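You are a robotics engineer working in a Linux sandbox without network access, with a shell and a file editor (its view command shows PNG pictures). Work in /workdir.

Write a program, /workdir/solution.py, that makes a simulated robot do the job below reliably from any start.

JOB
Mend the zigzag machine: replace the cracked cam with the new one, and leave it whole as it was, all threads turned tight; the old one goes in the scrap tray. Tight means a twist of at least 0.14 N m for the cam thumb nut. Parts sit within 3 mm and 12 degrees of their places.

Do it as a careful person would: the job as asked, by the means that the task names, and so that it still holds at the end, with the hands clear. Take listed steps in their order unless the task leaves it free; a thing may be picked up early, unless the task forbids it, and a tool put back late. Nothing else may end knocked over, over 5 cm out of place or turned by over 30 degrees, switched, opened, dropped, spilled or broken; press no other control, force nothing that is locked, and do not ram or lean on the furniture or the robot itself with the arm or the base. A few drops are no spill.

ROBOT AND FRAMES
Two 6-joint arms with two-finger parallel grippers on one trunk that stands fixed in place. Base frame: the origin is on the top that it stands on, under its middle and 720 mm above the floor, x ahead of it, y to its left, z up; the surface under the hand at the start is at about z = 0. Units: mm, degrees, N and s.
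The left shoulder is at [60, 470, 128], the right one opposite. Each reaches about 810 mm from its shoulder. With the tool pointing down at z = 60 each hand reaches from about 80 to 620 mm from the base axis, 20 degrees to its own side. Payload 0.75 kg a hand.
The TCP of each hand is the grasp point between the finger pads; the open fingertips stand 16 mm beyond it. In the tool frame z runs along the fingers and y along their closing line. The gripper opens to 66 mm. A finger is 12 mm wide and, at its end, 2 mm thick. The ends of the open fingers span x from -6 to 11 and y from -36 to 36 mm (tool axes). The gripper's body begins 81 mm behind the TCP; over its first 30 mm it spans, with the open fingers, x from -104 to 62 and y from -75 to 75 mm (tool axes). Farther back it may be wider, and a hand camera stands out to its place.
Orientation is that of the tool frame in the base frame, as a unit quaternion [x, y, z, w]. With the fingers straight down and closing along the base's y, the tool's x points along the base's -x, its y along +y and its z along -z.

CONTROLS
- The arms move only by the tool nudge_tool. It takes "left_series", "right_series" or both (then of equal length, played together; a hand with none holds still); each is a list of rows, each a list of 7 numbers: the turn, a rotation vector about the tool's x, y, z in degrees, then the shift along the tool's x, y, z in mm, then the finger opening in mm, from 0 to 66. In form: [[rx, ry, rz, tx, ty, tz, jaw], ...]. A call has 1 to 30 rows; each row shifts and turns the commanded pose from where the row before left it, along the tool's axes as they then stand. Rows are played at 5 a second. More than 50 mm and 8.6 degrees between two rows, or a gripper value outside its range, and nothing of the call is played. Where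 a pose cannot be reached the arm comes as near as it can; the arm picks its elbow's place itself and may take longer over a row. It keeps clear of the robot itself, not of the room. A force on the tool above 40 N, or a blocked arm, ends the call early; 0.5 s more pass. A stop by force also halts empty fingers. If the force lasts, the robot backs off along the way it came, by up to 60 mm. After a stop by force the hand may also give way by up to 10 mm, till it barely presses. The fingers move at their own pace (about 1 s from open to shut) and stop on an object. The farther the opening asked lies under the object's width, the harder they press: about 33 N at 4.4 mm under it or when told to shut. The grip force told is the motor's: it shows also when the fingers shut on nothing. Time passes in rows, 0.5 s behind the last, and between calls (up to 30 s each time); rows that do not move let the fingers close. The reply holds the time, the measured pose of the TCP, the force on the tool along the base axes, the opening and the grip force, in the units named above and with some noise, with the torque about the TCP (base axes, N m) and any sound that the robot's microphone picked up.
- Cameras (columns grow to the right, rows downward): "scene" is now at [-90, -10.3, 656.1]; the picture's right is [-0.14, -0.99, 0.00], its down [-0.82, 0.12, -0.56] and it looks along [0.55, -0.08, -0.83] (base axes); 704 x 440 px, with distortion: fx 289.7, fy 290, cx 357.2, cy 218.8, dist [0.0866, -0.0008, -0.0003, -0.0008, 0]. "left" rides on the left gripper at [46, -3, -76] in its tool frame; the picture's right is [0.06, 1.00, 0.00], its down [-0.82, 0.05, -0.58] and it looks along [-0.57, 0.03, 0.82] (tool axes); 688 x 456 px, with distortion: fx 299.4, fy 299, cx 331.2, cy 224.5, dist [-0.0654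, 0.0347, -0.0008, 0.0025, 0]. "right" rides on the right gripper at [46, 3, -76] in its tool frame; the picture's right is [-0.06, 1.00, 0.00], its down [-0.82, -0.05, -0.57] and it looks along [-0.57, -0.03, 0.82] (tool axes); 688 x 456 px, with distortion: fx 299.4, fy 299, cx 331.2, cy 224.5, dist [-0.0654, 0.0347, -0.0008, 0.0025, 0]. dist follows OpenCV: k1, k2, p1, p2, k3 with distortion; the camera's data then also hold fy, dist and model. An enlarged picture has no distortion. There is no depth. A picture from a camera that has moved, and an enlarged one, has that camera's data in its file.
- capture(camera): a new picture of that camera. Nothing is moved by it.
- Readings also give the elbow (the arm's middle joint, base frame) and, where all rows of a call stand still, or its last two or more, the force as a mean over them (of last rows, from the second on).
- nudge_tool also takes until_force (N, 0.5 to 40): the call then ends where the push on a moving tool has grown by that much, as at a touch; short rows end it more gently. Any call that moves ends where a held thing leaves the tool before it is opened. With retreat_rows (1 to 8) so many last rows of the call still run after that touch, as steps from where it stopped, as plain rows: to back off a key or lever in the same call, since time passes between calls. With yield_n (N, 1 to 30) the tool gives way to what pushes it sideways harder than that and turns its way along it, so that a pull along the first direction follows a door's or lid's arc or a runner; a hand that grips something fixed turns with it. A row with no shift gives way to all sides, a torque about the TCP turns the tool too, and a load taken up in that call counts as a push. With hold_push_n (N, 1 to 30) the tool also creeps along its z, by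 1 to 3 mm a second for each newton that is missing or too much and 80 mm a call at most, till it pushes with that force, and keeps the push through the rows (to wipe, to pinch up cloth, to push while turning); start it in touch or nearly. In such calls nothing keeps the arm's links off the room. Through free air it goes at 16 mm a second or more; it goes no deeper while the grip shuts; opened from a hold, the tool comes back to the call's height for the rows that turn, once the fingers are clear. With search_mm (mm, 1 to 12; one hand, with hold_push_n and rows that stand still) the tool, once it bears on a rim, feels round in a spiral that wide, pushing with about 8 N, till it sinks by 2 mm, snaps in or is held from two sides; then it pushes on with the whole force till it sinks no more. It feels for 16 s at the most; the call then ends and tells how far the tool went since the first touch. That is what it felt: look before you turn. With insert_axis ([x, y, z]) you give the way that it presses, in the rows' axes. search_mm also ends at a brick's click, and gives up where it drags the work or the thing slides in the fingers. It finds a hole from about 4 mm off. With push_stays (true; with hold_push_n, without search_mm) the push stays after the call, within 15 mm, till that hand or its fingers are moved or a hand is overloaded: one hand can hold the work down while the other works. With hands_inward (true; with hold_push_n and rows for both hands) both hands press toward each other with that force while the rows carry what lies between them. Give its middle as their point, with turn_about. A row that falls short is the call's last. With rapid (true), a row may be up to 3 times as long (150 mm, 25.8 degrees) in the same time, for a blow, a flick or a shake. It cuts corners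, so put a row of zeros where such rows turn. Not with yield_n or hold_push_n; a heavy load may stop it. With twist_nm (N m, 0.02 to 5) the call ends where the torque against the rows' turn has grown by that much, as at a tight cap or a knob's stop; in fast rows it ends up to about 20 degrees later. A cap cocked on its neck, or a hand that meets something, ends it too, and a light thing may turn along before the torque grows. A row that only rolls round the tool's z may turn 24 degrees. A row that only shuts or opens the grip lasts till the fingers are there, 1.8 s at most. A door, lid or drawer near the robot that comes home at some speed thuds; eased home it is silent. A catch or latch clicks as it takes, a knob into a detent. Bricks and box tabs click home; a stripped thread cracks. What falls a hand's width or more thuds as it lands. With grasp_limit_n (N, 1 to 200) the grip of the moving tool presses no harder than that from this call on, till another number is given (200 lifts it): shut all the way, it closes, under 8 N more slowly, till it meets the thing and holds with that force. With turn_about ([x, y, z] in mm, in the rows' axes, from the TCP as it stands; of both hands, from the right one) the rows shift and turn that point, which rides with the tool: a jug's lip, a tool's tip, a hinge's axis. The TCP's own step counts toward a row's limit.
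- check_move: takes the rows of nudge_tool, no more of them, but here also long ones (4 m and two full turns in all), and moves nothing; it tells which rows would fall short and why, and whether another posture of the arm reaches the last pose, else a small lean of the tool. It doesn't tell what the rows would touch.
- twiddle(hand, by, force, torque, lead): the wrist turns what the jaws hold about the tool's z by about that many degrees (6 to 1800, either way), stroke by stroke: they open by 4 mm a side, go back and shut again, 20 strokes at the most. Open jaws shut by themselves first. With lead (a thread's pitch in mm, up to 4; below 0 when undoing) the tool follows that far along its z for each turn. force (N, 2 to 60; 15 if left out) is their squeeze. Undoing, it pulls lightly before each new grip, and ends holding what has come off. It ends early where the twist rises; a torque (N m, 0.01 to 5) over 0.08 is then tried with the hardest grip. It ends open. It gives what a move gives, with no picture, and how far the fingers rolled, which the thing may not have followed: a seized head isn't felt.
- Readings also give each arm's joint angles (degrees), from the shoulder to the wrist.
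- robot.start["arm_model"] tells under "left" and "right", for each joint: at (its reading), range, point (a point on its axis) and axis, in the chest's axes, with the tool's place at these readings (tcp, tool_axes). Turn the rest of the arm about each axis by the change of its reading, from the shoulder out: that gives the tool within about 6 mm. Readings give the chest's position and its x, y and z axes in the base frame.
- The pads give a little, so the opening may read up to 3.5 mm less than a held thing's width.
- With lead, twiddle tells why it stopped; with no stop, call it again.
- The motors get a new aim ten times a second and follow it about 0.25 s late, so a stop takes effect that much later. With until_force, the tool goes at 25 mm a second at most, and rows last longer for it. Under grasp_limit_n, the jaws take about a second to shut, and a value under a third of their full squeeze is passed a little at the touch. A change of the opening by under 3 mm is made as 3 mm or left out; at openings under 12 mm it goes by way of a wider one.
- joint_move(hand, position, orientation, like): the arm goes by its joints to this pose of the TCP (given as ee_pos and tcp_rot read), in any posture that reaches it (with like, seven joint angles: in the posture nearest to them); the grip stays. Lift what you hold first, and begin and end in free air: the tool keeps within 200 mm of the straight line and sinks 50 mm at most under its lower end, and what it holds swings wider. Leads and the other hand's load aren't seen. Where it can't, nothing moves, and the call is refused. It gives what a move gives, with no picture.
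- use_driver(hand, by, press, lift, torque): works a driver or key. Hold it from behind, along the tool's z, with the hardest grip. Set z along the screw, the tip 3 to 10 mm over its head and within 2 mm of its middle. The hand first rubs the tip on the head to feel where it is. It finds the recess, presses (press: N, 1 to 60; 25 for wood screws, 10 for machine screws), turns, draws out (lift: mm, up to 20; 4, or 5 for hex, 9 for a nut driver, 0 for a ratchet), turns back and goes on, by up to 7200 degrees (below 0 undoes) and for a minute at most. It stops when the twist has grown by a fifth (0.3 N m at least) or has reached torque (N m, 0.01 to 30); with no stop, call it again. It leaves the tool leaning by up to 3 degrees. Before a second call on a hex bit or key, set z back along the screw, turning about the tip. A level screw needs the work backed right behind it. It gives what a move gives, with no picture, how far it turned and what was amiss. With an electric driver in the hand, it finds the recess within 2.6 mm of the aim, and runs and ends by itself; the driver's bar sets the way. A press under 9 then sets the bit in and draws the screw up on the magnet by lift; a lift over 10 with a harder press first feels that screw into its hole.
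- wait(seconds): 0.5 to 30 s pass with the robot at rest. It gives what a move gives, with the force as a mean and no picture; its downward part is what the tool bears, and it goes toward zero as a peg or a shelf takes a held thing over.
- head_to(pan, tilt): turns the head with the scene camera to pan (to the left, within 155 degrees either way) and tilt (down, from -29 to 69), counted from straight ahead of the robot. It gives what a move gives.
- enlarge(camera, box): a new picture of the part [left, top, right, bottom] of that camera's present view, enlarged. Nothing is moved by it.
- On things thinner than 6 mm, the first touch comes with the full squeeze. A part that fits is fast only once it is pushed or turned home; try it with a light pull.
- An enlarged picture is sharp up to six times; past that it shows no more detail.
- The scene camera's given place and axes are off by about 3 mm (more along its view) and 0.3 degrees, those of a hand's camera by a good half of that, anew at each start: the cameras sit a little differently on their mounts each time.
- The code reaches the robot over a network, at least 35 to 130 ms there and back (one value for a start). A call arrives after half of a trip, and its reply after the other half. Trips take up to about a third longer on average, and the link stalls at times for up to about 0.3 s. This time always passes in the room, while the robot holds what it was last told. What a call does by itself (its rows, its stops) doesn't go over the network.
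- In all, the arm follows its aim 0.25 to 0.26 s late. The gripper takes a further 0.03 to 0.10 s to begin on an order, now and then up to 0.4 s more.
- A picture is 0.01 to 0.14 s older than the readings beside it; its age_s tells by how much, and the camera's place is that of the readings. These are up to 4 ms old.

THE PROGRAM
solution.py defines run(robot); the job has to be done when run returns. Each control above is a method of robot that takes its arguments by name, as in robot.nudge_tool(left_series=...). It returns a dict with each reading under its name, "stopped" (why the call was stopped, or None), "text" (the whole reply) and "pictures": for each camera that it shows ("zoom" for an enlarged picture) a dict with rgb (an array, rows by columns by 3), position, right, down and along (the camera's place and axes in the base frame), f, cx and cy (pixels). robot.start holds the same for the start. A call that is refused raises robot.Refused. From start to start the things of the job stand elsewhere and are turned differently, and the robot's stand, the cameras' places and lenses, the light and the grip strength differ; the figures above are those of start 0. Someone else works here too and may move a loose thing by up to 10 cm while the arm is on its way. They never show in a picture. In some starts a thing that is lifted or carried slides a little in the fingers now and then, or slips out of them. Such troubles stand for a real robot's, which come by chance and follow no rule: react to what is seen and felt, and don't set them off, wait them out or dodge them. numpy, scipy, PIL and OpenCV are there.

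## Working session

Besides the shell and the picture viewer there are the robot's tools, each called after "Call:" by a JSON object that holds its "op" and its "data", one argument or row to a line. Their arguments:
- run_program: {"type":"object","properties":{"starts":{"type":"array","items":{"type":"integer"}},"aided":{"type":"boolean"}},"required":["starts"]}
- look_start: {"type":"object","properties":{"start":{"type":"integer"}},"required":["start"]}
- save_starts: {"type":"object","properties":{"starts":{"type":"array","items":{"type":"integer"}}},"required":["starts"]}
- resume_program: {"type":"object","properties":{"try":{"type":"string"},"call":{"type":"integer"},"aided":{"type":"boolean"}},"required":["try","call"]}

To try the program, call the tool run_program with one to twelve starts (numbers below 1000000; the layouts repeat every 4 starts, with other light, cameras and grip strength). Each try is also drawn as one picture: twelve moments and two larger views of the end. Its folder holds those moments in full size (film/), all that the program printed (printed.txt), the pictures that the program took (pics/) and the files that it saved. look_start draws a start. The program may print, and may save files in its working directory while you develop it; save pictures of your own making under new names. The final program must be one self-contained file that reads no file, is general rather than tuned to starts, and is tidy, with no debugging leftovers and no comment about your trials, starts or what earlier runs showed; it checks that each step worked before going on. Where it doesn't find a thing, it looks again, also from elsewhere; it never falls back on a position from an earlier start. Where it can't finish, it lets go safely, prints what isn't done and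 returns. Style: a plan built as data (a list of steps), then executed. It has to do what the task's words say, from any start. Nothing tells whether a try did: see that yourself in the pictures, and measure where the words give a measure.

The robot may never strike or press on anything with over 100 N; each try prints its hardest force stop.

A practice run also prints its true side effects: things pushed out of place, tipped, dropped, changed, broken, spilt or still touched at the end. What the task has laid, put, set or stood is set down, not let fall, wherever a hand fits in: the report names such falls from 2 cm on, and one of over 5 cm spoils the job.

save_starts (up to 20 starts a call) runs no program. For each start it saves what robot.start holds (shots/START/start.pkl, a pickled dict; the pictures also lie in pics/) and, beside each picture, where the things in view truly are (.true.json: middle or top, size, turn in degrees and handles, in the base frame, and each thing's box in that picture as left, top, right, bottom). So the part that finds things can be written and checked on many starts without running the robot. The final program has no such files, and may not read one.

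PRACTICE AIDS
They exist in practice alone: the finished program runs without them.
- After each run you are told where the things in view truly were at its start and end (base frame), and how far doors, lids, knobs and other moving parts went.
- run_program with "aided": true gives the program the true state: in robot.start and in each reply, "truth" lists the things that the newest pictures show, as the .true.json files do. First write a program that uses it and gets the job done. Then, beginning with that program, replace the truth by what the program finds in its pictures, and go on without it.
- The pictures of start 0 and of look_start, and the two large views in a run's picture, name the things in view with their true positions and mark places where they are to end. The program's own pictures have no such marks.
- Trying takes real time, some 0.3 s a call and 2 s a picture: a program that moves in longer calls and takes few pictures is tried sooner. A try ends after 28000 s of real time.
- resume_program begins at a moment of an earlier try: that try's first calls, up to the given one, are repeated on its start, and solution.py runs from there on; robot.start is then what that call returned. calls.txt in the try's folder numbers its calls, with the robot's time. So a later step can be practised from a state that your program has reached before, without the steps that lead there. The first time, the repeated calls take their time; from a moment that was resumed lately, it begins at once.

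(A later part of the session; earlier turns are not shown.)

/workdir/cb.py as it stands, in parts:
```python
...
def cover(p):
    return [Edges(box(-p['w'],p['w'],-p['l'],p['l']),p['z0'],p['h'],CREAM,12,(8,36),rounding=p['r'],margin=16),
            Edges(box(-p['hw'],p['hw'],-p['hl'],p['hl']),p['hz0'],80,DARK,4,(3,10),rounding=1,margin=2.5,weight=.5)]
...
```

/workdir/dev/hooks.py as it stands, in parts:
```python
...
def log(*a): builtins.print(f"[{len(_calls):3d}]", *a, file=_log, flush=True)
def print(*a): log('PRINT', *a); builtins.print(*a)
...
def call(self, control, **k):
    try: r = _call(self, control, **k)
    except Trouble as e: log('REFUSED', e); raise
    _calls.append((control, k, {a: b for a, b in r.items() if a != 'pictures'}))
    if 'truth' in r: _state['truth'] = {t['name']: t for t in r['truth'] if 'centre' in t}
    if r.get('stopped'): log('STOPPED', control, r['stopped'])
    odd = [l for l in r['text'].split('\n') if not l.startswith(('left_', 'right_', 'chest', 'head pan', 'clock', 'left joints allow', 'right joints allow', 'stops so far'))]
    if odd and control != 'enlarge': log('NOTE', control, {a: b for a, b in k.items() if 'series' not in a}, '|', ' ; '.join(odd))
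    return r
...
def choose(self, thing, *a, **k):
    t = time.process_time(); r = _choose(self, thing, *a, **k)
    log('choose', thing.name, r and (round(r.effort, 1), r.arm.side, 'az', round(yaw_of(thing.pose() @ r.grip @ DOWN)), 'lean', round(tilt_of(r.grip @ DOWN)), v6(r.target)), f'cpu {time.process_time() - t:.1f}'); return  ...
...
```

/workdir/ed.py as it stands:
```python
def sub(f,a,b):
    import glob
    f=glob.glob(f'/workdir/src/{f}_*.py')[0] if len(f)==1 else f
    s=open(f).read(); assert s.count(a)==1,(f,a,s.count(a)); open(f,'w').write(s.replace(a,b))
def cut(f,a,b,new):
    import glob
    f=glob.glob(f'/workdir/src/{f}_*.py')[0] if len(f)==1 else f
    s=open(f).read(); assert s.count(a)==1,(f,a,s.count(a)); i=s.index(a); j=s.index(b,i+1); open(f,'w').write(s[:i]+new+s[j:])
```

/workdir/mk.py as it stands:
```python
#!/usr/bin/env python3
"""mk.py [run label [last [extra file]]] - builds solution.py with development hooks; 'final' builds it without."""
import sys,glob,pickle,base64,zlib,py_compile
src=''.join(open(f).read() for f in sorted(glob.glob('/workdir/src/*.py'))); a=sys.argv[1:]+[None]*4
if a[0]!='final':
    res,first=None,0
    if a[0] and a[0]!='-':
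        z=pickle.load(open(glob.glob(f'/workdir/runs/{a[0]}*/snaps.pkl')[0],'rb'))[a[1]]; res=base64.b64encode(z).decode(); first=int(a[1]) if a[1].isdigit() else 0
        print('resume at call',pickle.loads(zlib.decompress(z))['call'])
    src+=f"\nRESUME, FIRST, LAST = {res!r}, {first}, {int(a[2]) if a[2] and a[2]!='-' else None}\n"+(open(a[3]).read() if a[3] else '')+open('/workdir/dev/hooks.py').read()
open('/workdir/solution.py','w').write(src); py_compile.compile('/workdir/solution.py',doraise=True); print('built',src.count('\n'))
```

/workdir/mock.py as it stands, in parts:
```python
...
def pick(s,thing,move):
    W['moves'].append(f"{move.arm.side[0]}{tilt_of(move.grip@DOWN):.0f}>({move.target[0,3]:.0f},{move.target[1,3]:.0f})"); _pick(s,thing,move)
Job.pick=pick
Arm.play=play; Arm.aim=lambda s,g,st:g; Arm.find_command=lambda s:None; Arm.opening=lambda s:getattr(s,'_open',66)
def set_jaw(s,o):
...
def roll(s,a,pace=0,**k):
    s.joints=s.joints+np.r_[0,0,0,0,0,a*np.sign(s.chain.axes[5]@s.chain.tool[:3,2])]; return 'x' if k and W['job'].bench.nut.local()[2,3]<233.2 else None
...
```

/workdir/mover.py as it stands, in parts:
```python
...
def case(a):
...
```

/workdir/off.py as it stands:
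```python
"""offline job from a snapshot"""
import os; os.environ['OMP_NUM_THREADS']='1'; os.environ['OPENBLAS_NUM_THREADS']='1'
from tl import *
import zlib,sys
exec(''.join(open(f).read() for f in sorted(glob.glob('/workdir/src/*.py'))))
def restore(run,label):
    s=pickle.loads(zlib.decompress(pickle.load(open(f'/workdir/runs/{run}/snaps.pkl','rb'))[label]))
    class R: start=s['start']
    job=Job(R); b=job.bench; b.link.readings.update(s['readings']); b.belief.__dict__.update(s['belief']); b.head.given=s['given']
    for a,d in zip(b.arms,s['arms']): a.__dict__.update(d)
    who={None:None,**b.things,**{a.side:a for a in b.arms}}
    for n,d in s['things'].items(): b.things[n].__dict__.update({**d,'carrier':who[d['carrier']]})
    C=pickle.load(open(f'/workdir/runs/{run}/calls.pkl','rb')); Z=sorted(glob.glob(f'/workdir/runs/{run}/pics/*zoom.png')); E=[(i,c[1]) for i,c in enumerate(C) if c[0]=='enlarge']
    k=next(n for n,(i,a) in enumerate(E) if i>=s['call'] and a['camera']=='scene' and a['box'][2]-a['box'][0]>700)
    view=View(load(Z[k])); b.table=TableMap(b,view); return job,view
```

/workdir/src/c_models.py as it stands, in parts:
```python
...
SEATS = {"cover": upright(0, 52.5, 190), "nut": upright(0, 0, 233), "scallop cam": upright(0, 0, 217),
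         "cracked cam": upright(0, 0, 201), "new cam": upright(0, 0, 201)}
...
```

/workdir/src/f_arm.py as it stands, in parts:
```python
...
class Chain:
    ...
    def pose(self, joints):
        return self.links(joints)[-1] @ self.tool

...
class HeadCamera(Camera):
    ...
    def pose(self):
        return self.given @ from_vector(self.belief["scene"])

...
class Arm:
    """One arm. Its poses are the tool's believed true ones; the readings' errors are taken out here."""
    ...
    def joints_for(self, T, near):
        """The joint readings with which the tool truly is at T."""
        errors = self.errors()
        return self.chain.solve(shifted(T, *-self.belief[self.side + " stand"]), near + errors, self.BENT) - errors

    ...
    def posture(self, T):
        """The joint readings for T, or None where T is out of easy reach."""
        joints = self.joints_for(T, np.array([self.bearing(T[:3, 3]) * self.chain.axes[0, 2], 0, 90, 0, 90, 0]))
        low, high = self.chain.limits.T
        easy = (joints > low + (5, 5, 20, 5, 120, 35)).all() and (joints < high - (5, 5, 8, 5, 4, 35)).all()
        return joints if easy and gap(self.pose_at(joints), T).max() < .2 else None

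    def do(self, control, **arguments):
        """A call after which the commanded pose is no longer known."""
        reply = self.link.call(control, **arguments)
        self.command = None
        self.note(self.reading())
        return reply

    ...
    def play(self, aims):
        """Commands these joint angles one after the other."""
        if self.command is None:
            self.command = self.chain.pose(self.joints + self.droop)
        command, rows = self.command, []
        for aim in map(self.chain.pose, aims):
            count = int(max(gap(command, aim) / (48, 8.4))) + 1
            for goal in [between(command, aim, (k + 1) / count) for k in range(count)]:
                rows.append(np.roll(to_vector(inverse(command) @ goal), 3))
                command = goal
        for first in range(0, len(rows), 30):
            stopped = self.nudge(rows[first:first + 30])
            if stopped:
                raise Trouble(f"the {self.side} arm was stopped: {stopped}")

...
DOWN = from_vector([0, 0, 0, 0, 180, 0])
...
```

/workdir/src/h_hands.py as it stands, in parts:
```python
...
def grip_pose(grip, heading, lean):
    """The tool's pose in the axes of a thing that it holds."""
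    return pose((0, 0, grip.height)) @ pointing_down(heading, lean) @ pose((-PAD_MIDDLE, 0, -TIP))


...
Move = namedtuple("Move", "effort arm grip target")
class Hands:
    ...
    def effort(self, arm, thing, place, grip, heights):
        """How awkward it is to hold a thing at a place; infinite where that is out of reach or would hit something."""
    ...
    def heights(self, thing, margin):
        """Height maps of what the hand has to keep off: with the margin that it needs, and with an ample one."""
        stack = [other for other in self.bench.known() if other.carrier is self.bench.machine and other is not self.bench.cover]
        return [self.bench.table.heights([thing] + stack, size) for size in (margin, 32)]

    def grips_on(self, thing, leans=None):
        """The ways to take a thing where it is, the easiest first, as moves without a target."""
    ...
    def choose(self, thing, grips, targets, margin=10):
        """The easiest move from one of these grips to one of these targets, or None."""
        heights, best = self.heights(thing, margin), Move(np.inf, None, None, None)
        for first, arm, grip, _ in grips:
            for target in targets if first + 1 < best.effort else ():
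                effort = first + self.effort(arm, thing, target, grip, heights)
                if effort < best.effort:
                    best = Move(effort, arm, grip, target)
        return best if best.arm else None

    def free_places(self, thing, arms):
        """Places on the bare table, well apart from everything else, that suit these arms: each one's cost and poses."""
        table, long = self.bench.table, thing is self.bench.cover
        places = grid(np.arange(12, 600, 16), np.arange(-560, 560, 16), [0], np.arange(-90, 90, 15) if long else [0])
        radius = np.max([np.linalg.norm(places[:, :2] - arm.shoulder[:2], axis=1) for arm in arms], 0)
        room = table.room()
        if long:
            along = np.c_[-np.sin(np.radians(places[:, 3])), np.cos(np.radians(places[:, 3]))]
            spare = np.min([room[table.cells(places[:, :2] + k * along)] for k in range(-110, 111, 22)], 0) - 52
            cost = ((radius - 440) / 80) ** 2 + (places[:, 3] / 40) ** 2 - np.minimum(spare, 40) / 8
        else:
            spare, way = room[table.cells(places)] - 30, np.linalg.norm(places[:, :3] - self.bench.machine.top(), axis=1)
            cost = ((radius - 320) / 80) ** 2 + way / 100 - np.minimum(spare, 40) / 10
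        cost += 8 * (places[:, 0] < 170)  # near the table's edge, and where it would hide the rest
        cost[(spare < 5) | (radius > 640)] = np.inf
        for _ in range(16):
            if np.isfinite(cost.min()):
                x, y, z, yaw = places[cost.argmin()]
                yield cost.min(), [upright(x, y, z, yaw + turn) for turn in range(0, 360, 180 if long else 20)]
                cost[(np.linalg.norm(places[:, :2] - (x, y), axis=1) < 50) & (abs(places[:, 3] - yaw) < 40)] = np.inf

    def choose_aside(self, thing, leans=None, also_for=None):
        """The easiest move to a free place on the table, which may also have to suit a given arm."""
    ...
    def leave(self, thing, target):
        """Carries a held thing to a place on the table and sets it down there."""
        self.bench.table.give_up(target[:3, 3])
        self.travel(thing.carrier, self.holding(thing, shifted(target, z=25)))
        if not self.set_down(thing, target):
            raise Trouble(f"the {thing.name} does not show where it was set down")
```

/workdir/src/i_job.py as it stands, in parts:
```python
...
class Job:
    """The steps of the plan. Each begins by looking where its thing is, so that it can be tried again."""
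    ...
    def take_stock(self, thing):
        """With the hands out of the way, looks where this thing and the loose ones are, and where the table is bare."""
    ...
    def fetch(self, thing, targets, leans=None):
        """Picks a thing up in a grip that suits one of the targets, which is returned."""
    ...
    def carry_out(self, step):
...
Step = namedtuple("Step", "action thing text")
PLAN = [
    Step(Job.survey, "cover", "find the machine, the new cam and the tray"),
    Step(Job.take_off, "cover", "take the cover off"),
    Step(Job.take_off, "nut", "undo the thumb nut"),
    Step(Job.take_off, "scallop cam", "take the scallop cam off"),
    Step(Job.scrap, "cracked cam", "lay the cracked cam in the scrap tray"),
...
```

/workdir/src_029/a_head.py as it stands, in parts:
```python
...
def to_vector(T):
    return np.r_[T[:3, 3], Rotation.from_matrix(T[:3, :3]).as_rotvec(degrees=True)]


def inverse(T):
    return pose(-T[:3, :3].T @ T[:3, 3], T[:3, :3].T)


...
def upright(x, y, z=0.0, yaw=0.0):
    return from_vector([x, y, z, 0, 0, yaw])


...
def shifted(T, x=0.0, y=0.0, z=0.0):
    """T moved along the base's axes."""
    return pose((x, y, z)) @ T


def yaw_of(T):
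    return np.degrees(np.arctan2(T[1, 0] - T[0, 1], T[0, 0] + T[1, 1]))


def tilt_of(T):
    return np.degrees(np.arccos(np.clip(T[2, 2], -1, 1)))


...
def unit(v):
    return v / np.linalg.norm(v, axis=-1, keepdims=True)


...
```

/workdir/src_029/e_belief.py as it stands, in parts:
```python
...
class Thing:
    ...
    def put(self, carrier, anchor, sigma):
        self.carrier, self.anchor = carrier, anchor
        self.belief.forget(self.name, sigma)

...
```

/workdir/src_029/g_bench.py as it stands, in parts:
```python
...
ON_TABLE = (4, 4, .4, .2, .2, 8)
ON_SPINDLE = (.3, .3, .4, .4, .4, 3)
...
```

```bash
cd /workdir && cat > /tmp/t.py <<'EOF'
import sys; sys.path.insert(0,"/workdir")
import os; os.environ['V']='1'
from mover import *
for c in (('new cam',60,240),('new cam',60,330),('new cam',100,330)): builtins.print(case(c))
EOF
python3 /tmp/t.py | cut -c1-250 | awk 'NR<14 || /new cam/'; grep -h "robot's body\|robot itself\|REFUSED" runs/03*/log.txt | cut -c1-300 | head; sed -n 1,12p runs/035_start87/printed.txt
```

```text
   hit pole depth 0.0 point [-140.  -25. -100.] at [ 30. -13. 300.] tips [192.   4. 215.] tilt 12 [ 80.  28.  51. -12. 102. -88.] ['case', 'carry_out', 'put_on', 'mount', 'press', 'glide']
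   hit pole depth 3.0 point [-140.  -25. -100.] at [ 30. -13. 297.] tips [192.   4. 212.] tilt 12 [ 80.  27.  52. -12. 102. -88.] ['case', 'carry_out', 'put_on', 'mount', 'press', 'glide']
   hit pole depth 6.0 point [-140.  -25. -100.] at [ 30. -13. 294.] tips [192.   4. 209.] tilt 12 [ 80.  27.  52. -12. 101. -88.] ['case', 'carry_out', 'put_on', 'mount', 'press', 'glide']
   hit pole depth 6.0 point [-140.  -25. -100.] at [ 30. -13. 294.] tips [192.   4. 209.] tilt 12 [ 80.  27.  52. -12. 101. -88.] ['case', 'carry_out', 'put_on', 'mount', 'press', 'glide']
   hit pole depth 6.0 point [-140.  -25. -100.] at [ 30. -13. 294.] tips [192.   4. 209.] tilt 12 [ 80.  27.  52. -12. 101. -88.] ['case', 'carry_out', 'put_on', 'mount', 'press', 'glide']
   hit pole depth 6.0 point [-140.  -25. -100.] at [ 30. -13. 294.] tips [192.   4. 209.] tilt 12 [ 80.  27.  52. -12. 101. -88.] ['<module>', 'case', 'carry_out', 'put_on', 'let_go', 'glide']
   hit pole depth 6.0 point [-140.  -25. -100.] at [ 30. -13. 294.] tips [192.   4. 209.] tilt 12 [ 80.  27.  52. -12. 101. -88.] ['<module>', 'case', 'carry_out', 'put_on', 'let_go', 'glide']
   hit pole depth 6.0 point [-140.  -25. -100.] at [ 30. -13. 294.] tips [192.   4. 209.] tilt 12 [ 80.  27.  52. -12. 101. -88.] ['<module>', 'case', 'carry_out', 'put_on', 'let_go', 'glide']
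('new cam', 60, 240) [135. 268.] ok   ['hand hits pole in fit the new cam'] l12>(195,5) l12>(195,5) []
   hit pole depth 0.0 point [-140.   25. -100.] at [ 31. -20. 300.] tips [192.   5. 215.] tilt 12 [  79.   24.   56.  -12.   97. -102.] ['case', 'carry_out', 'put_on', 'mount', 'press', 'glide']
   hit pole depth 3.0 point [-140.  -25. -100.] at [ 31.  30. 297.] tips [192.   5. 212.] tilt 12 [  79.   24.   57.  -12.   97. -102.] ['case', 'carry_out', 'put_on', 'mount', 'press', 'glide']
   hit pole depth 6.0 point [-140.   25. -100.] at [ 31. -20. 294.] tips [192.   5. 209.] tilt 12 [  79.   24.   58.  -12.   96. -102.] ['case', 'carry_out', 'put_on', 'mount', 'press', 'glide']
   hit pole depth 6.0 point [-140.   25. -100.] at [ 31. -20. 294.] tips [192.   5. 209.] tilt 12 [  79.   24.   58.  -12.   96. -102.] ['case', 'carry_out', 'put_on', 'mount', 'press', 'glide']
('new cam', 60, 330) [217. 290.] ok   ['hand hits pole in fit the new cam'] l12>(195,5) l12>(195,5) []
('new cam', 100, 330) [252. 270.] ok   ['hand hits pole in fit the new cam'] l12>(195,5) l12>(195,5) []
[235] NOTE nudge_tool {} | left hand out of reach, approached as far as the arm can: row 3 (row 3: the arm would meet the robot's body; short by 4.0 mm and 0.0 degrees)
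[220] NOTE nudge_tool {} | left hand out of reach, approached as far as the arm can: row 4 (row 4: the arm would meet the robot's body; short by 5.0 mm and 0.0 degrees)
[236] NOTE nudge_tool {} | left hand out of reach, approached as far as the arm can: row 4 (row 4: the arm would meet the robot's body; short by 5.0 mm and 0.0 degrees)
[252] NOTE nudge_tool {} | left hand out of reach, approached as far as the arm can: row 4 (row 4: the arm would meet the robot's body; short by 5.0 mm and 0.0 degrees)
[268] NOTE nudge_tool {} | left hand out of reach, approached as far as the arm can: row 4 (row 4: the arm would meet the robot's body; short by 5.0 mm and 0.0 degrees)
[284] NOTE nudge_tool {} | left hand out of reach, approached as far as the arm can: row 4 (row 4: the arm would meet the robot's body; short by 5.0 mm and 0.0 degrees)
variant right arm
fit the new cam: the new cam is not where it was
the nut holds a twist of 0.27 N m
Done
```

```bash
cd /workdir && cat > dev/t11.py <<'EOF'

def experiment(robot):
    job = Job(robot); b = job.bench; H = job.hands
    job.carry_out(PLAN[0]); cam = b.things['new cam']; job.take_stock(cam); home = cam.anchor
    def check(arm, T):
        aim = arm.chain.pose(arm.posture(T) + arm.droop); v = to_vector(inverse(arm.command) @ aim)
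        t = robot.check_move(**{arm.side + '_series': [[*map(float, np.roll(v, 3)), 37.]]})['text']
        return t
    seen = set()
    def report(label, m, T):
        t = check(m.arm, T); t = ' ; '.join(l for l in t.split('\n') if not l.startswith(('left_', 'right_', 'chest', 'head pan', 'clock')))
        log('CHECK', label, m.arm.side, 'effort', round(m.effort, 1), 'az', round(yaw_of(T @ DOWN)), 'lean', round(tilt_of(T @ DOWN)), 'q', m.arm.posture(T).round(), '|', t[:260])
    for d in (0, 60, 100):
        for ang in range(0, 360, 30) if d else [0]:
            cam.anchor = shifted(home, d * np.cos(np.radians(ang)), d * np.sin(np.radians(ang))); p = cam.pose()[:2, 3]
            if np.linalg.norm(p - (60, 470)) < 135 or p[1] < 255: continue
            for m in H.grips_on(cam)[:12]:
                report(f'table {p.round()}', m, cam.pose() @ m.grip)
    b.cover.put(None, upright(480, 450), ON_TABLE); cam.put(b.machine, SEATS['new cam'], ON_SPINDLE)
    old = H.heights
    for arm in b.arms:
        for lean in (0, 12, 24):
            for heading in range(-180, 180, 15):
                g = grip_pose(cam.grip, heading, lean); e = H.effort(arm, cam, shifted(cam.pose(), z=42), g, H.heights(cam, 10))
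                if np.isfinite(e) and arm.posture(cam.pose() @ g) is not None: report('spindle', Move(e, arm, g, None), cam.pose() @ g)
EOF
./mk.py - - - dev/t11.py
```

```text
built 1708
```

Call:
{"op": "run_program", "data": {
  "starts": [2],
  "aided": true
}}

```text
start 2: the program ran to its end; ended at 68 s after 267 calls; force stops 0; side effects: none; picture: runs/037_start2/film.png
truly, at the start (base frame, mm): new cam middle [165.0, 320.0, 8.0], turned -65.0 degrees; top cover middle [195.0, 57.0, 230.0], turned -90.0 degrees; scrap tray top [145.0, -260.0, 4.0], turned -90.0 degrees; leaflet middle [464.0, -315.0, 133.0], turned -74.0 degrees; fabric bolt middle [360.0, -800.0, 203.0], turned -91.0 degrees; scrap tray middle [145.0, -260.0, 13.0], turned -90.0 degrees
truly, at the end (base frame, mm): new cam middle [165.0, 320.0, 8.0], turned -65.0 degrees; top cover middle [195.0, 57.0, 230.0], turned -90.0 degrees; scrap tray top [145.0, -260.0, 4.0], turned -90.0 degrees; leaflet middle [464.0, -315.0, 133.0], turned -74.0 degrees; fabric bolt middle [360.0, -800.0, 203.0], turned -91.0 degrees; scrap tray middle [145.0, -260.0, 13.0], turned -90.0 degrees
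```

```bash
cd /workdir && grep CHECK runs/037_start2/log.txt | sed 's/.*| //' | sed 's/[0-9.]\+/N/g' | sort | uniq -c; grep CHECK runs/037_start2/log.txt | grep -i "body\|short" | cut -c7-230 | head -70
```

```text
    225 every row is in reach
      1 left hand would fall short: row N (row N: joint N at its end (N is at the shoulder); short by N mm and N degrees; another posture of the arm reaches the last pose)
      1 left hand would fall short: row N (row N: joint N at its end (N is at the shoulder); short by N mm and N degrees; no clear posture reaches the last pose from here; it does with the tool turned by [N, -N, N] degrees about the base axes)
      1 left hand would fall short: row N (row N: the arm would meet the robot's body; short by N mm and N degrees; no clear posture reaches the last pose from here; it does with the tool turned by [-N, N, -N] degrees about the base axes)
      6 left hand would fall short: row N (row N: the arm would meet the robot's body; short by N mm and N degrees; no clear posture reaches the last pose from here; it does with the tool turned by [-N, N, N] degrees about the base axes)
      2 left hand would fall short: row N (row N: the arm would meet the robot's body; short by N mm and N degrees; no clear posture reaches the last pose from here; it does with the tool turned by [N, N, -N] degrees about the base axes)
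     13 left hand would fall short: row N (row N: the arm would meet the robot's body; short by N mm and N degrees; no clear posture reaches the last pose from here; it does with the tool turned by [N, N, N] degrees about the base axes)
CHECK table [199. 370.] left effort 2.3 az 25 lean 0 q [ 35. -20. 153.   0.  47.  60.] | left hand would fall short: row 1 (row 1: the arm would meet the robot's body; short by 16.0 mm and 1.0 degrees; no clear posture reach
CHECK table [199. 370.] left effort 2.8 az 10 lean 12 q [ 48. -26. 158. -15.  42.  68.] | left hand would fall short: row 1 (row 1: the arm would meet the robot's body; short by 22.0 mm and 1.0 degrees; no clear posture reac
CHECK table [169. 378.] left effort 3.9 az -5 lean 12 q [ 31. -17. 152.   6.  56.  22.] | left hand would fall short: row 1 (row 1: the arm would meet the robot's body; short by 8.0 mm and 0.0 degrees; no clear posture reach
CHECK table [169. 378.] left effort 4.1 az -20 lean 0 q [ 40. -27. 158.   0.  49.  20.] | left hand would fall short: row 1 (row 1: the arm would meet the robot's body; short by 10.0 mm and 1.0 degrees; no clear posture reac
CHECK table [169. 378.] left effort 4.6 az -65 lean 0 q [ 41. -27. 158.  -0.  49. -24.] | left hand would fall short: row 1 (row 1: the arm would meet the robot's body; short by 12.0 mm and 2.0 degrees; no clear posture reac
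CHECK table [169. 378.] left effort 4.6 az 10 lean 24 q [ 21.  -8. 147.  14.  62.  22.] | left hand would fall short: row 1 (row 1: the arm would meet the robot's body; short by 9.0 mm and 1.0 degrees; no clear posture reach
CHECK table [169. 378.] left effort 4.7 az -5 lean 0 q [ 39. -27. 158.   0.  49.  34.] | left hand would fall short: row 1 (row 1: the arm would meet the robot's body; short by 24.0 mm and 0.0 degrees; no clear posture reach
CHECK table [109. 318.] left effort 2.9 az -20 lean 0 q [ 71. -23. 155.   0.  48.  51.] | left hand would fall short: row 1 (row 1: the arm would meet the robot's body; short by 53.0 mm and 3.0 degrees; no clear posture reac
CHECK table [109. 318.] left effort 2.9 az -125 lean 0 q [ 73. -23. 155.  -0.  48. -52.] | left hand would fall short: row 1 (row 1: the arm would meet the robot's body; short by 22.0 mm and 7.0 degrees; no clear posture rea
CHECK table [109. 318.] left effort 3.9 az -140 lean 0 q [ 73. -23. 155.  -0.  48. -67.] | left hand would fall short: row 1 (row 1: the arm would meet the robot's body; short by 22.0 mm and 8.0 degrees; no clear posture rea
CHECK table [109. 318.] left effort 4.0 az -20 lean 12 q [ 86. -28. 159. -16.  44.  77.] | left hand would fall short: row 1 (row 1: the arm would meet the robot's body; short by 69.0 mm and 4.0 degrees; no clear posture rea
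CHECK table [109. 318.] left effort 4.0 az -125 lean 12 q [ 58. -28. 159.  16.  44. -78.] | left hand would fall short: row 1 (row 1: the arm would meet the robot's body; short by 35.0 mm and 11.0 degrees; no clear posture r
CHECK table [109. 318.] left effort 4.3 az -5 lean 0 q [ 71. -23. 155.   0.  48.  66.] | left hand would fall short: row 1 (row 1: the arm would meet the robot's body; short by 74.0 mm and 1.0 degrees; no clear posture reach
CHECK table [109. 318.] left effort 5.4 az 10 lean 0 q [ 71. -23. 155.   0.  48.  81.] | left hand would fall short: row 1 (row 1: the arm would meet the robot's body; short by 82.0 mm and 2.0 degrees; no clear posture reach
CHECK table [109. 318.] left effort 5.4 az -5 lean 12 q [ 58. -17. 152.  12.  53.  45.] | left hand would fall short: row 1 (row 1: the arm would meet the robot's body; short by 63.0 mm and 3.0 degrees; no clear posture reac
CHECK table [139. 267.] left effort 13.5 az 145 lean 24 q [ 89. -20. 159. -38.  32. -96.] | left hand would fall short: row 1 (row 1: joint 6 at its end (1 is at the shoulder); short by 83.0 mm and 30.0 degrees; no clear pos
CHECK table [199. 267.] left effort 10.7 az 100 lean 24 q [ 43. -17. 156.  35.  25. 113.] | left hand would fall short: row 1 (row 1: the arm would meet the robot's body; short by 7.0 mm and 2.0 degrees; no clear posture rea
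CHECK table [219. 405.] left effort 2.1 az -65 lean 12 q [ 11. -26. 158.  15.  41. -65.] | left hand would fall short: row 1 (row 1: the arm would meet the robot's body; short by 18.0 mm and 4.0 degrees; no clear posture rea
CHECK table [219. 405.] left effort 2.2 az -80 lean 0 q [ 23. -20. 153.  -0.  47. -57.] | left hand would fall short: row 1 (row 1: the arm would meet the robot's body; short by 12.0 mm and 3.0 degrees; no clear posture reac
CHECK table [ 69. 318.] left effort 4.4 az -125 lean 0 q [ 88. -24. 156.  -0.  48. -37.] | left hand would fall short: row 1 (row 1: the arm would meet the robot's body; short by 66.0 mm and 20.0 degrees; no clear posture re
CHECK table [ 69. 318.] left effort 5.2 az -20 lean 0 q [ 86. -25. 156.   0.  48.  66.] | left hand would fall short: row 1 (row 1: the arm would meet the robot's body; short by 99.0 mm and 4.0 degrees; no clear posture reac
CHECK table [ 69. 318.] left effort 6.2 az -5 lean 0 q [ 86. -25. 157.   0.  48.  81.] | left hand would fall short: row 1 (row 1: the arm would meet the robot's body; short by 99.0 mm and 1.0 degrees; no clear posture reach
CHECK table [ 69. 318.] left effort 6.2 az -20 lean 12 q [ 72. -18. 153.  12.  53.  44.] | left hand would fall short: row 1 (row 1: the arm would meet the robot's body; short by 99.0 mm and 5.0 degrees; no clear posture rea
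CHECK spindle left effort 6.6 az -180 lean 0 q [  74.   27.   51.   -0.  101. -106.] | left hand would fall short: row 1 (row 1: joint 6 at its end (1 is at the shoulder); short by 174.0 mm and 64.0 degrees; another posture 
```

```bash
cd /workdir && cat > /tmp/e.py <<'EOF'
import sys; sys.path.insert(0,'/workdir')
from ed import *
cut('h', "            for target in targets if first + 1 < best.effort else ():", "        return best if best.arm else None", '''            if first + 1 < best.effort:
                efforts = [first + self.effort(arm, thing, target, grip, heights) for target in targets]
                if min(efforts) < best.effort and (thing.carrier is arm or arm.clears_body(thing.pose() @ grip)):
                    best = Move(min(efforts), arm, grip, targets[np.argmin(efforts)])
''')
sub('f', '''    def do(self, control, **arguments):''', '''    def clears_body(self, T):
        """Asks the robot whether the tool may go to T, and a little nearer to the shoulder, without meeting its own body."""
        nearer = shifted(T, *6 * unit(self.shoulder - T[:3, 3])[:2])
        aim = self.chain.pose(self.joints_for(nearer, self.posture(T)) + self.droop)
        row = np.roll(to_vector(inverse(self.commanded()) @ aim), 3).tolist() + [self.jaw]
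        answer = self.link.call("check_move", **{self.side + "_series": [row]})["text"]
        return not ("robot's body" in answer and "no clear posture" in answer)

    def commanded(self):
        """The commanded pose; after a stop, it is taken to be the one that holds the arm where it is."""
        if self.command is None:
            self.command = self.chain.pose(self.joints + self.droop)
        return self.command

    def do(self, control, **arguments):''')
sub('f', '''        if self.command is None:
            self.command = self.chain.pose(self.joints + self.droop)
        command, rows = self.command, []
''', '''        command, rows = self.commanded(), []
''')
sub('h', "yield cost.min(), [upright(x, y, z, yaw + turn) for turn in range(0, 360, 180 if long else 20)]", "yield cost.min(), [upright(x, y, z, turn) for turn in ([yaw] if long else range(0, 360, 20))]")
sub('/workdir/mock.py', "Arm.play=play;", "Arm.clears_body=lambda s,T:True; Arm.play=play;")
sub('/workdir/dev/hooks.py', "if odd and control != 'enlarge':", "if odd and control != 'enlarge' and odd != ['every row is in reach']:")
EOF
python3 /tmp/e.py
cat > dev/t12.py <<'EOF'

SPOTS = [[(109, 318), (199, 370), (69, 318), (219, 405), (169, 378), (139, 267)], [(199, 267), (80, 270), (135, 350), (252, 268), (165, 258), (195, 395)]]
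def experiment(robot):
    job = Job(robot); b = job.bench; H = job.hands
    job.carry_out(PLAN[0]); cam = b.things['new cam']
    spots = SPOTS[int(robot.start['pictures']['scene']['rgb'].sum()) % 2]
    for x, y in spots:
        def there(job, cam):
            job.take_stock(cam); best = None
            for _ in range(30):
                targets = [upright(x, y, 0, yaw) for yaw in range(0, 360, 10)] if best is None else targets
                best = H.choose(cam, H.grips_on(cam), targets, 0)
                if not best: return print('cannot put at', x, y)
                if best.arm.clears_body(best.target @ best.grip): break
                targets = [T for T in targets if T is not best.target]
            job.pick(cam, best); H.leave(cam, best.target); print('put at', x, y)
        def back(job, cam):
            job.take_stock(cam); seat = b.machine.pose() @ upright(0, 0, 290)
            job.fetch(cam, [seat]); print('  picked from', cam.pose()[:2, 3].round()); H.leave(cam, H.choose_aside(cam).target)
        job.carry_out(Step(there, 'new cam', 'there')); job.carry_out(Step(back, 'new cam', 'back'))
EOF
./mk.py - - - dev/t12.py; python3 mock.py 0:8
```

```text
built 1715
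  0 ok   m(195,5,0) cam(165,320,-131) tray(145,-260,0) leaf[ 432. -310.] [] 
  1 ok   m(244,-23,-1) cam(204,-247,93) tray(215,336,-2) leaf[507. 354.] [] 
  2 ok   m(167,52,-12) cam(204,372,169) tray(87,-189,-10) leaf[ 477. -330.] [] 
  3 ok   m(233,-13,3) cam(196,309,-169) tray(199,-295,3) leaf[ 439. -322.] [] 
  4 ok   m(196,48,-12) cam(253,379,72) tray(75,-183,-8) leaf[ 447. -316.] [] 
  5 ok   m(235,-2,9) cam(144,293,-63) tray(227,-271,1) leaf[ 430. -342.] [] 
  6 ok   m(201,-21,11) cam(84,295,-51) tray(228,-309,4) leaf[ 490. -311.] [] 
  7 ok   m(210,6,2) cam(185,326,-2) tray(153,-278,5) leaf[ 432. -295.] [] 
```

Call:
{"op": "run_program", "data": {
  "starts": [2,3,4],
  "aided": true
}}

```text
start 2: the program ran to its end; ended at 1046 s after 809 calls; force stops 0; side effects: none; picture: runs/038_start2/film.png
truly, at the start (base frame, mm): new cam middle [165.0, 320.0, 8.0], turned -65.0 degrees; top cover middle [195.0, 57.0, 230.0], turned -90.0 degrees; scrap tray top [145.0, -260.0, 4.0], turned -90.0 degrees; leaflet middle [464.0, -315.0, 133.0], turned -74.0 degrees; fabric bolt middle [360.0, -800.0, 203.0], turned -91.0 degrees; scrap tray middle [145.0, -260.0, 13.0], turned -90.0 degrees
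truly, at the end (base frame, mm): new cam middle [368.0, 397.0, 8.0], turned 69.0 degrees; top cover middle [195.0, 57.0, 230.0], turned -90.0 degrees; scrap tray top [145.0, -260.0, 4.0], turned -90.0 degrees; leaflet middle [464.0, -315.0, 133.0], turned -74.0 degrees; fabric bolt middle [360.0, -800.0, 203.0], turned -91.0 degrees; zigzag machine middle [195.0, 55.0, 122.0], turned -90.0 degrees; scrap tray middle [145.0, -260.0, 13.0], turned -90.0 degrees
put at 199 267
back: the new cam had to be moved to a handier place first
  picked from [364. 397.]
put at 80 270
  picked from [ 85. 269.]
there: the left arm was stopped: a pose is out of reach
put at 135 350
back: the new cam had to be moved to a handier place first
  picked from [349. 397.]
there: the new cam is not where it was
put at 252 268
  picked from [256. 267.]
put at 165 258
back: the new cam had to be moved to a handier place first
  picked from [365. 398.]
put at 195 395
  picked from [201. 394.]

start 3: the program ran to its end; ended at 934 s after 696 calls; force stops 1, the hardest at 40 N; side effects: none; picture: runs/038_start3/film.png
truly, at the start (base frame, mm): new cam middle [165.0, 320.0, 8.0], turned -65.0 degrees; top cover middle [195.0, 57.0, 230.0], turned -90.0 degrees; scrap tray top [145.0, -260.0, 4.0], turned -90.0 degrees; leaflet middle [427.0, -336.0, 133.0], turned -93.0 degrees; fabric bolt middle [360.0, -800.0, 203.0], turned -91.0 degrees; scrap tray middle [145.0, -260.0, 13.0], turned -90.0 degrees
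truly, at the end (base frame, mm): new cam middle [370.0, 521.0, 8.0], turned -31.0 degrees; top cover middle [195.0, 57.0, 230.0], turned -90.0 degrees; scrap tray top [145.0, -260.0, 4.0], turned -90.0 degrees; leaflet middle [427.0, -336.0, 133.0], turned -93.0 degrees; fabric bolt middle [360.0, -800.0, 203.0], turned -91.0 degrees; scrap tray middle [145.0, -260.0, 13.0], turned -90.0 degrees
there: the left arm was stopped: stopped in row 6 (left hand): the force on the tool passed its limit at 40 N (the readings are from after the stop); the commanded pose is now the measured one
put at 109 318
  picked from [111. 321.]
there: the left arm was stopped: a pose is out of reach
there: the new cam is not where it was
there: the left arm was stopped: a pose is out of reach
put at 199 370
  picked from [204. 364.]
put at 69 318
  picked from [ 72. 315.]
there: the left arm was stopped: a pose is out of reach
put at 219 405
  picked from [222. 402.]
put at 169 378
back: the new cam had to be moved to a handier place first
  picked from [365. 399.]
put at 139 267
back: the new cam had to be moved to a handier place first
  picked from [364. 398.]

start 4: the program ran to its end; ended at 736 s after 438 calls; force stops 0; side effects: none; picture: runs/038_start4/film.png
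truly, at the start (base frame, mm): new cam middle [165.0, 320.0, 8.0], turned -65.0 degrees; top cover middle [195.0, 57.0, 230.0], turned -90.0 degrees; scrap tray top [145.0, -260.0, 4.0], turned -90.0 degrees; leaflet middle [411.0, -307.0, 133.0], turned -86.0 degrees; fabric bolt middle [360.0, -800.0, 203.0], turned -91.0 degrees; scrap tray middle [145.0, -260.0, 13.0], turned -90.0 degrees
truly, at the end (base frame, mm): new cam middle [366.0, 533.0, 8.0], turned 110.0 degrees; top cover middle [195.0, 57.0, 230.0], turned -90.0 degrees; scrap tray top [145.0, -260.0, 4.0], turned -90.0 degrees; leaflet middle [411.0, -307.0, 133.0], turned -86.0 degrees; fabric bolt middle [360.0, -800.0, 203.0], turned -91.0 degrees; scrap tray middle [145.0, -260.0, 13.0], turned -90.0 degrees
put at 199 267
  picked from [200. 263.]
put at 80 270
  picked from [ 83. 262.]
put at 135 350
  picked from [137. 345.]
put at 252 268
  picked from [255. 269.]
put at 165 258
back: the new cam had to be moved to a handier place first
  picked from [361. 416.]
put at 195 395
back: the new cam had to be moved to a handier place first
  picked from [364. 415.]
```

```bash
cd /workdir; for s in 2 3; do echo "== $s"; grep -n "PRINT\|STOPPED\|NOTE nudge" runs/038_start$s/log.txt | cut -c1-210; done; n=$(grep -n "STOPPED" runs/038_start3/log.txt | head -1 | cut -d: -f1); sed -n "$((n-9)),$((n+3))p" runs/038_start3/log.txt | cut -c1-250
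```

```text
== 2
31:[ 42] PRINT put at 199 267
61:[ 70] PRINT back: the new cam had to be moved to a handier place first
76:[ 88] PRINT   picked from [364. 397.]
128:[125] PRINT put at 80 270
142:[143] PRINT   picked from [ 85. 269.]
243:[365] NOTE nudge_tool {} | left hand out of reach, approached as far as the arm can: row 1 (row 1: the arm would meet the robot's body; short by 5.0 mm and 0.0 degrees)
244:[365] PRINT there: the left arm was stopped: a pose is out of reach
327:[484] PRINT put at 135 350
359:[513] PRINT back: the new cam had to be moved to a handier place first
374:[531] PRINT   picked from [349. 397.]
410:[551] PRINT there: the new cam is not where it was
435:[579] PRINT put at 252 268
499:[665] PRINT   picked from [256. 267.]
548:[700] PRINT put at 165 258
576:[726] PRINT back: the new cam had to be moved to a handier place first
591:[744] PRINT   picked from [365. 398.]
641:[779] PRINT put at 195 395
661:[800] PRINT   picked from [201. 394.]
== 3
83:[151] STOPPED nudge_tool stopped in row 6 (left hand): the force on the tool passed its limit at 40 N (the readings are from after the stop); the commanded pose is now the measured one
84:[151] NOTE nudge_tool {} | stopped in row 6 (left hand): the force on the tool passed its limit at 40 N (the readings are from after the stop); the commanded pose is now the measured one
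85:[151] PRINT there: the left arm was stopped: stopped in row 6 (left hand): the force on the tool passed its limit at 40 N (the readings are from after the stop); the commanded pose is now the measured one
136:[190] PRINT put at 109 318
158:[214] PRINT   picked from [111. 321.]
204:[247] NOTE nudge_tool {} | left hand out of reach, approached as far as the arm can: row 4 (row 4: the arm would meet the robot's body; short by 3.0 mm and 0.0 degrees)
205:[247] PRINT there: the left arm was stopped: a pose is out of reach
241:[268] PRINT there: the new cam is not where it was
263:[295] NOTE nudge_tool {} | left hand out of reach, approached as far as the arm can: row 4 (row 4: the arm would meet the robot's body; short by 3.0 mm and 0.0 degrees)
264:[295] PRINT there: the left arm was stopped: a pose is out of reach
324:[340] PRINT put at 199 370
340:[359] PRINT   picked from [204. 364.]
392:[398] PRINT put at 69 318
415:[422] PRINT   picked from [ 72. 315.]
460:[455] NOTE nudge_tool {} | left hand out of reach, approached as far as the arm can: row 3 (row 3: the arm would meet the robot's body; short by 3.0 mm and 0.0 degrees)
461:[455] PRINT there: the left arm was stopped: a pose is out of reach
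514:[494] PRINT put at 219 405
529:[510] PRINT   picked from [222. 402.]
588:[565] PRINT put at 169 378
619:[592] PRINT back: the new cam had to be moved to a handier place first
633:[609] PRINT   picked from [365. 399.]
683:[645] PRINT put at 139 267
714:[673] PRINT back: the new cam had to be moved to a handier place first
728:[688] PRINT   picked from [364. 398.]
[141]   l glide t=80 tips [163.5 313.1  10. ] miss [ 1.1 -0.7  1.1] [-0.7 -0.2  0.2] q [ 58 -18 151  -2  45 -96] F [1.7, 1.1, 4.1] jaw 36.9/0.0
[142]   l trim t=81 tips [162.5 313.9  10. ] miss [0.1 0.1 1.1] [-0.5 -0.  -0.1] q [ 58 -18 151  -2  45 -96] F [4.2, -4.6, -3.7] jaw 36.9/0.1
[143]   see#9 new cam by left: ok  sup 0.98 n 53 sh [0.97 1.   1.  ] step [-0.4 -0.1 -0.1 -0.1 -0.1  0. ] m2 1.2 -> [165.1 315.2   0.1] yaw 24.9 tilt 0.1 TRUE [165.0, 320.0, 8.0] yaw 25.0 tilt 0 z [0.0, 16.0]
[144]   l set_jaw t=83 tips [162.3 314.2  10. ] [0] {} -> 24.6 T [-0.02, -0.08, -0.01] q [ 58 -18 151  -2  45 -96] F [0.1, -2.3, -0.2] jaw 24.6/33.3
[145]   see#10 new cam by left: ok  sup 0.98 n 47 sh [0.96 1.   1.  ] step [ 0.3  0.1  0.2 -0.2 -0.3  0.1] m2 0.2 -> [165.1 314.8  -0. ] yaw 25.0 tilt 0.3 TRUE [165.0, 320.0, 8.0] yaw 25.0 tilt 0 z [0.0, 16.0]
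[146]   l glide t=85 tips [163.1 314.2  33. ] miss [0.9 0.5 3.3] [-0.6 -0.6  0. ] q [ 58 -23 149  -2  51 -96] F [0.5, 0.0, -5.7] jaw 24.6/33.2
[148]   l glide t=98 tips [111.3 316.9  32.8] miss [-0.7 -0.4 -1.9] [-0.4 -0.1  0.5] q [ 74 -28 153  -3  54  66] F [0.7, 0.6, 3.1] jaw 24.3/32.6
[149]   see#11 new cam by left: ok  sup 1.00 n 48 sh [1. 1. 1.] step [-0.   0.1 -0.   0.1  0.1 -0.1] m2 0.0 -> [108.8 317.6  22.7] yaw 170.3 tilt 0.6 TRUE [109.0, 323.0, 30.0] yaw 170.0 tilt 0 z [21.0, 38.0]
[150]   l glide t=100 tips [111.2 316.7  15.3] miss [-0.8 -0.7 -0.5] [-0.5 -0.1 -0.1] q [ 74 -25 155  -3  48  65] F [-2.3, -2.0, 3.3] jaw 24.3/32.9
[151] STOPPED nudge_tool stopped in row 6 (left hand): the force on the tool passed its limit at 40 N (the readings are from after the stop); the commanded pose is now the measured one
[151] NOTE nudge_tool {} | stopped in row 6 (left hand): the force on the tool passed its limit at 40 N (the readings are from after the stop); the commanded pose is now the measured one
[151] PRINT there: the left arm was stopped: stopped in row 6 (left hand): the force on the tool passed its limit at 40 N (the readings are from after the stop); the commanded pose is now the measured one
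[152]   l glide t=103 tips [112.  315.9  30.5] miss [ 0.4  0.3 -0.5] [-0.1  0.   0.1] q [ 73 -28 153  -3  52  65] F [1.7, -0.2, -5.2] jaw 24.3/33.4
```

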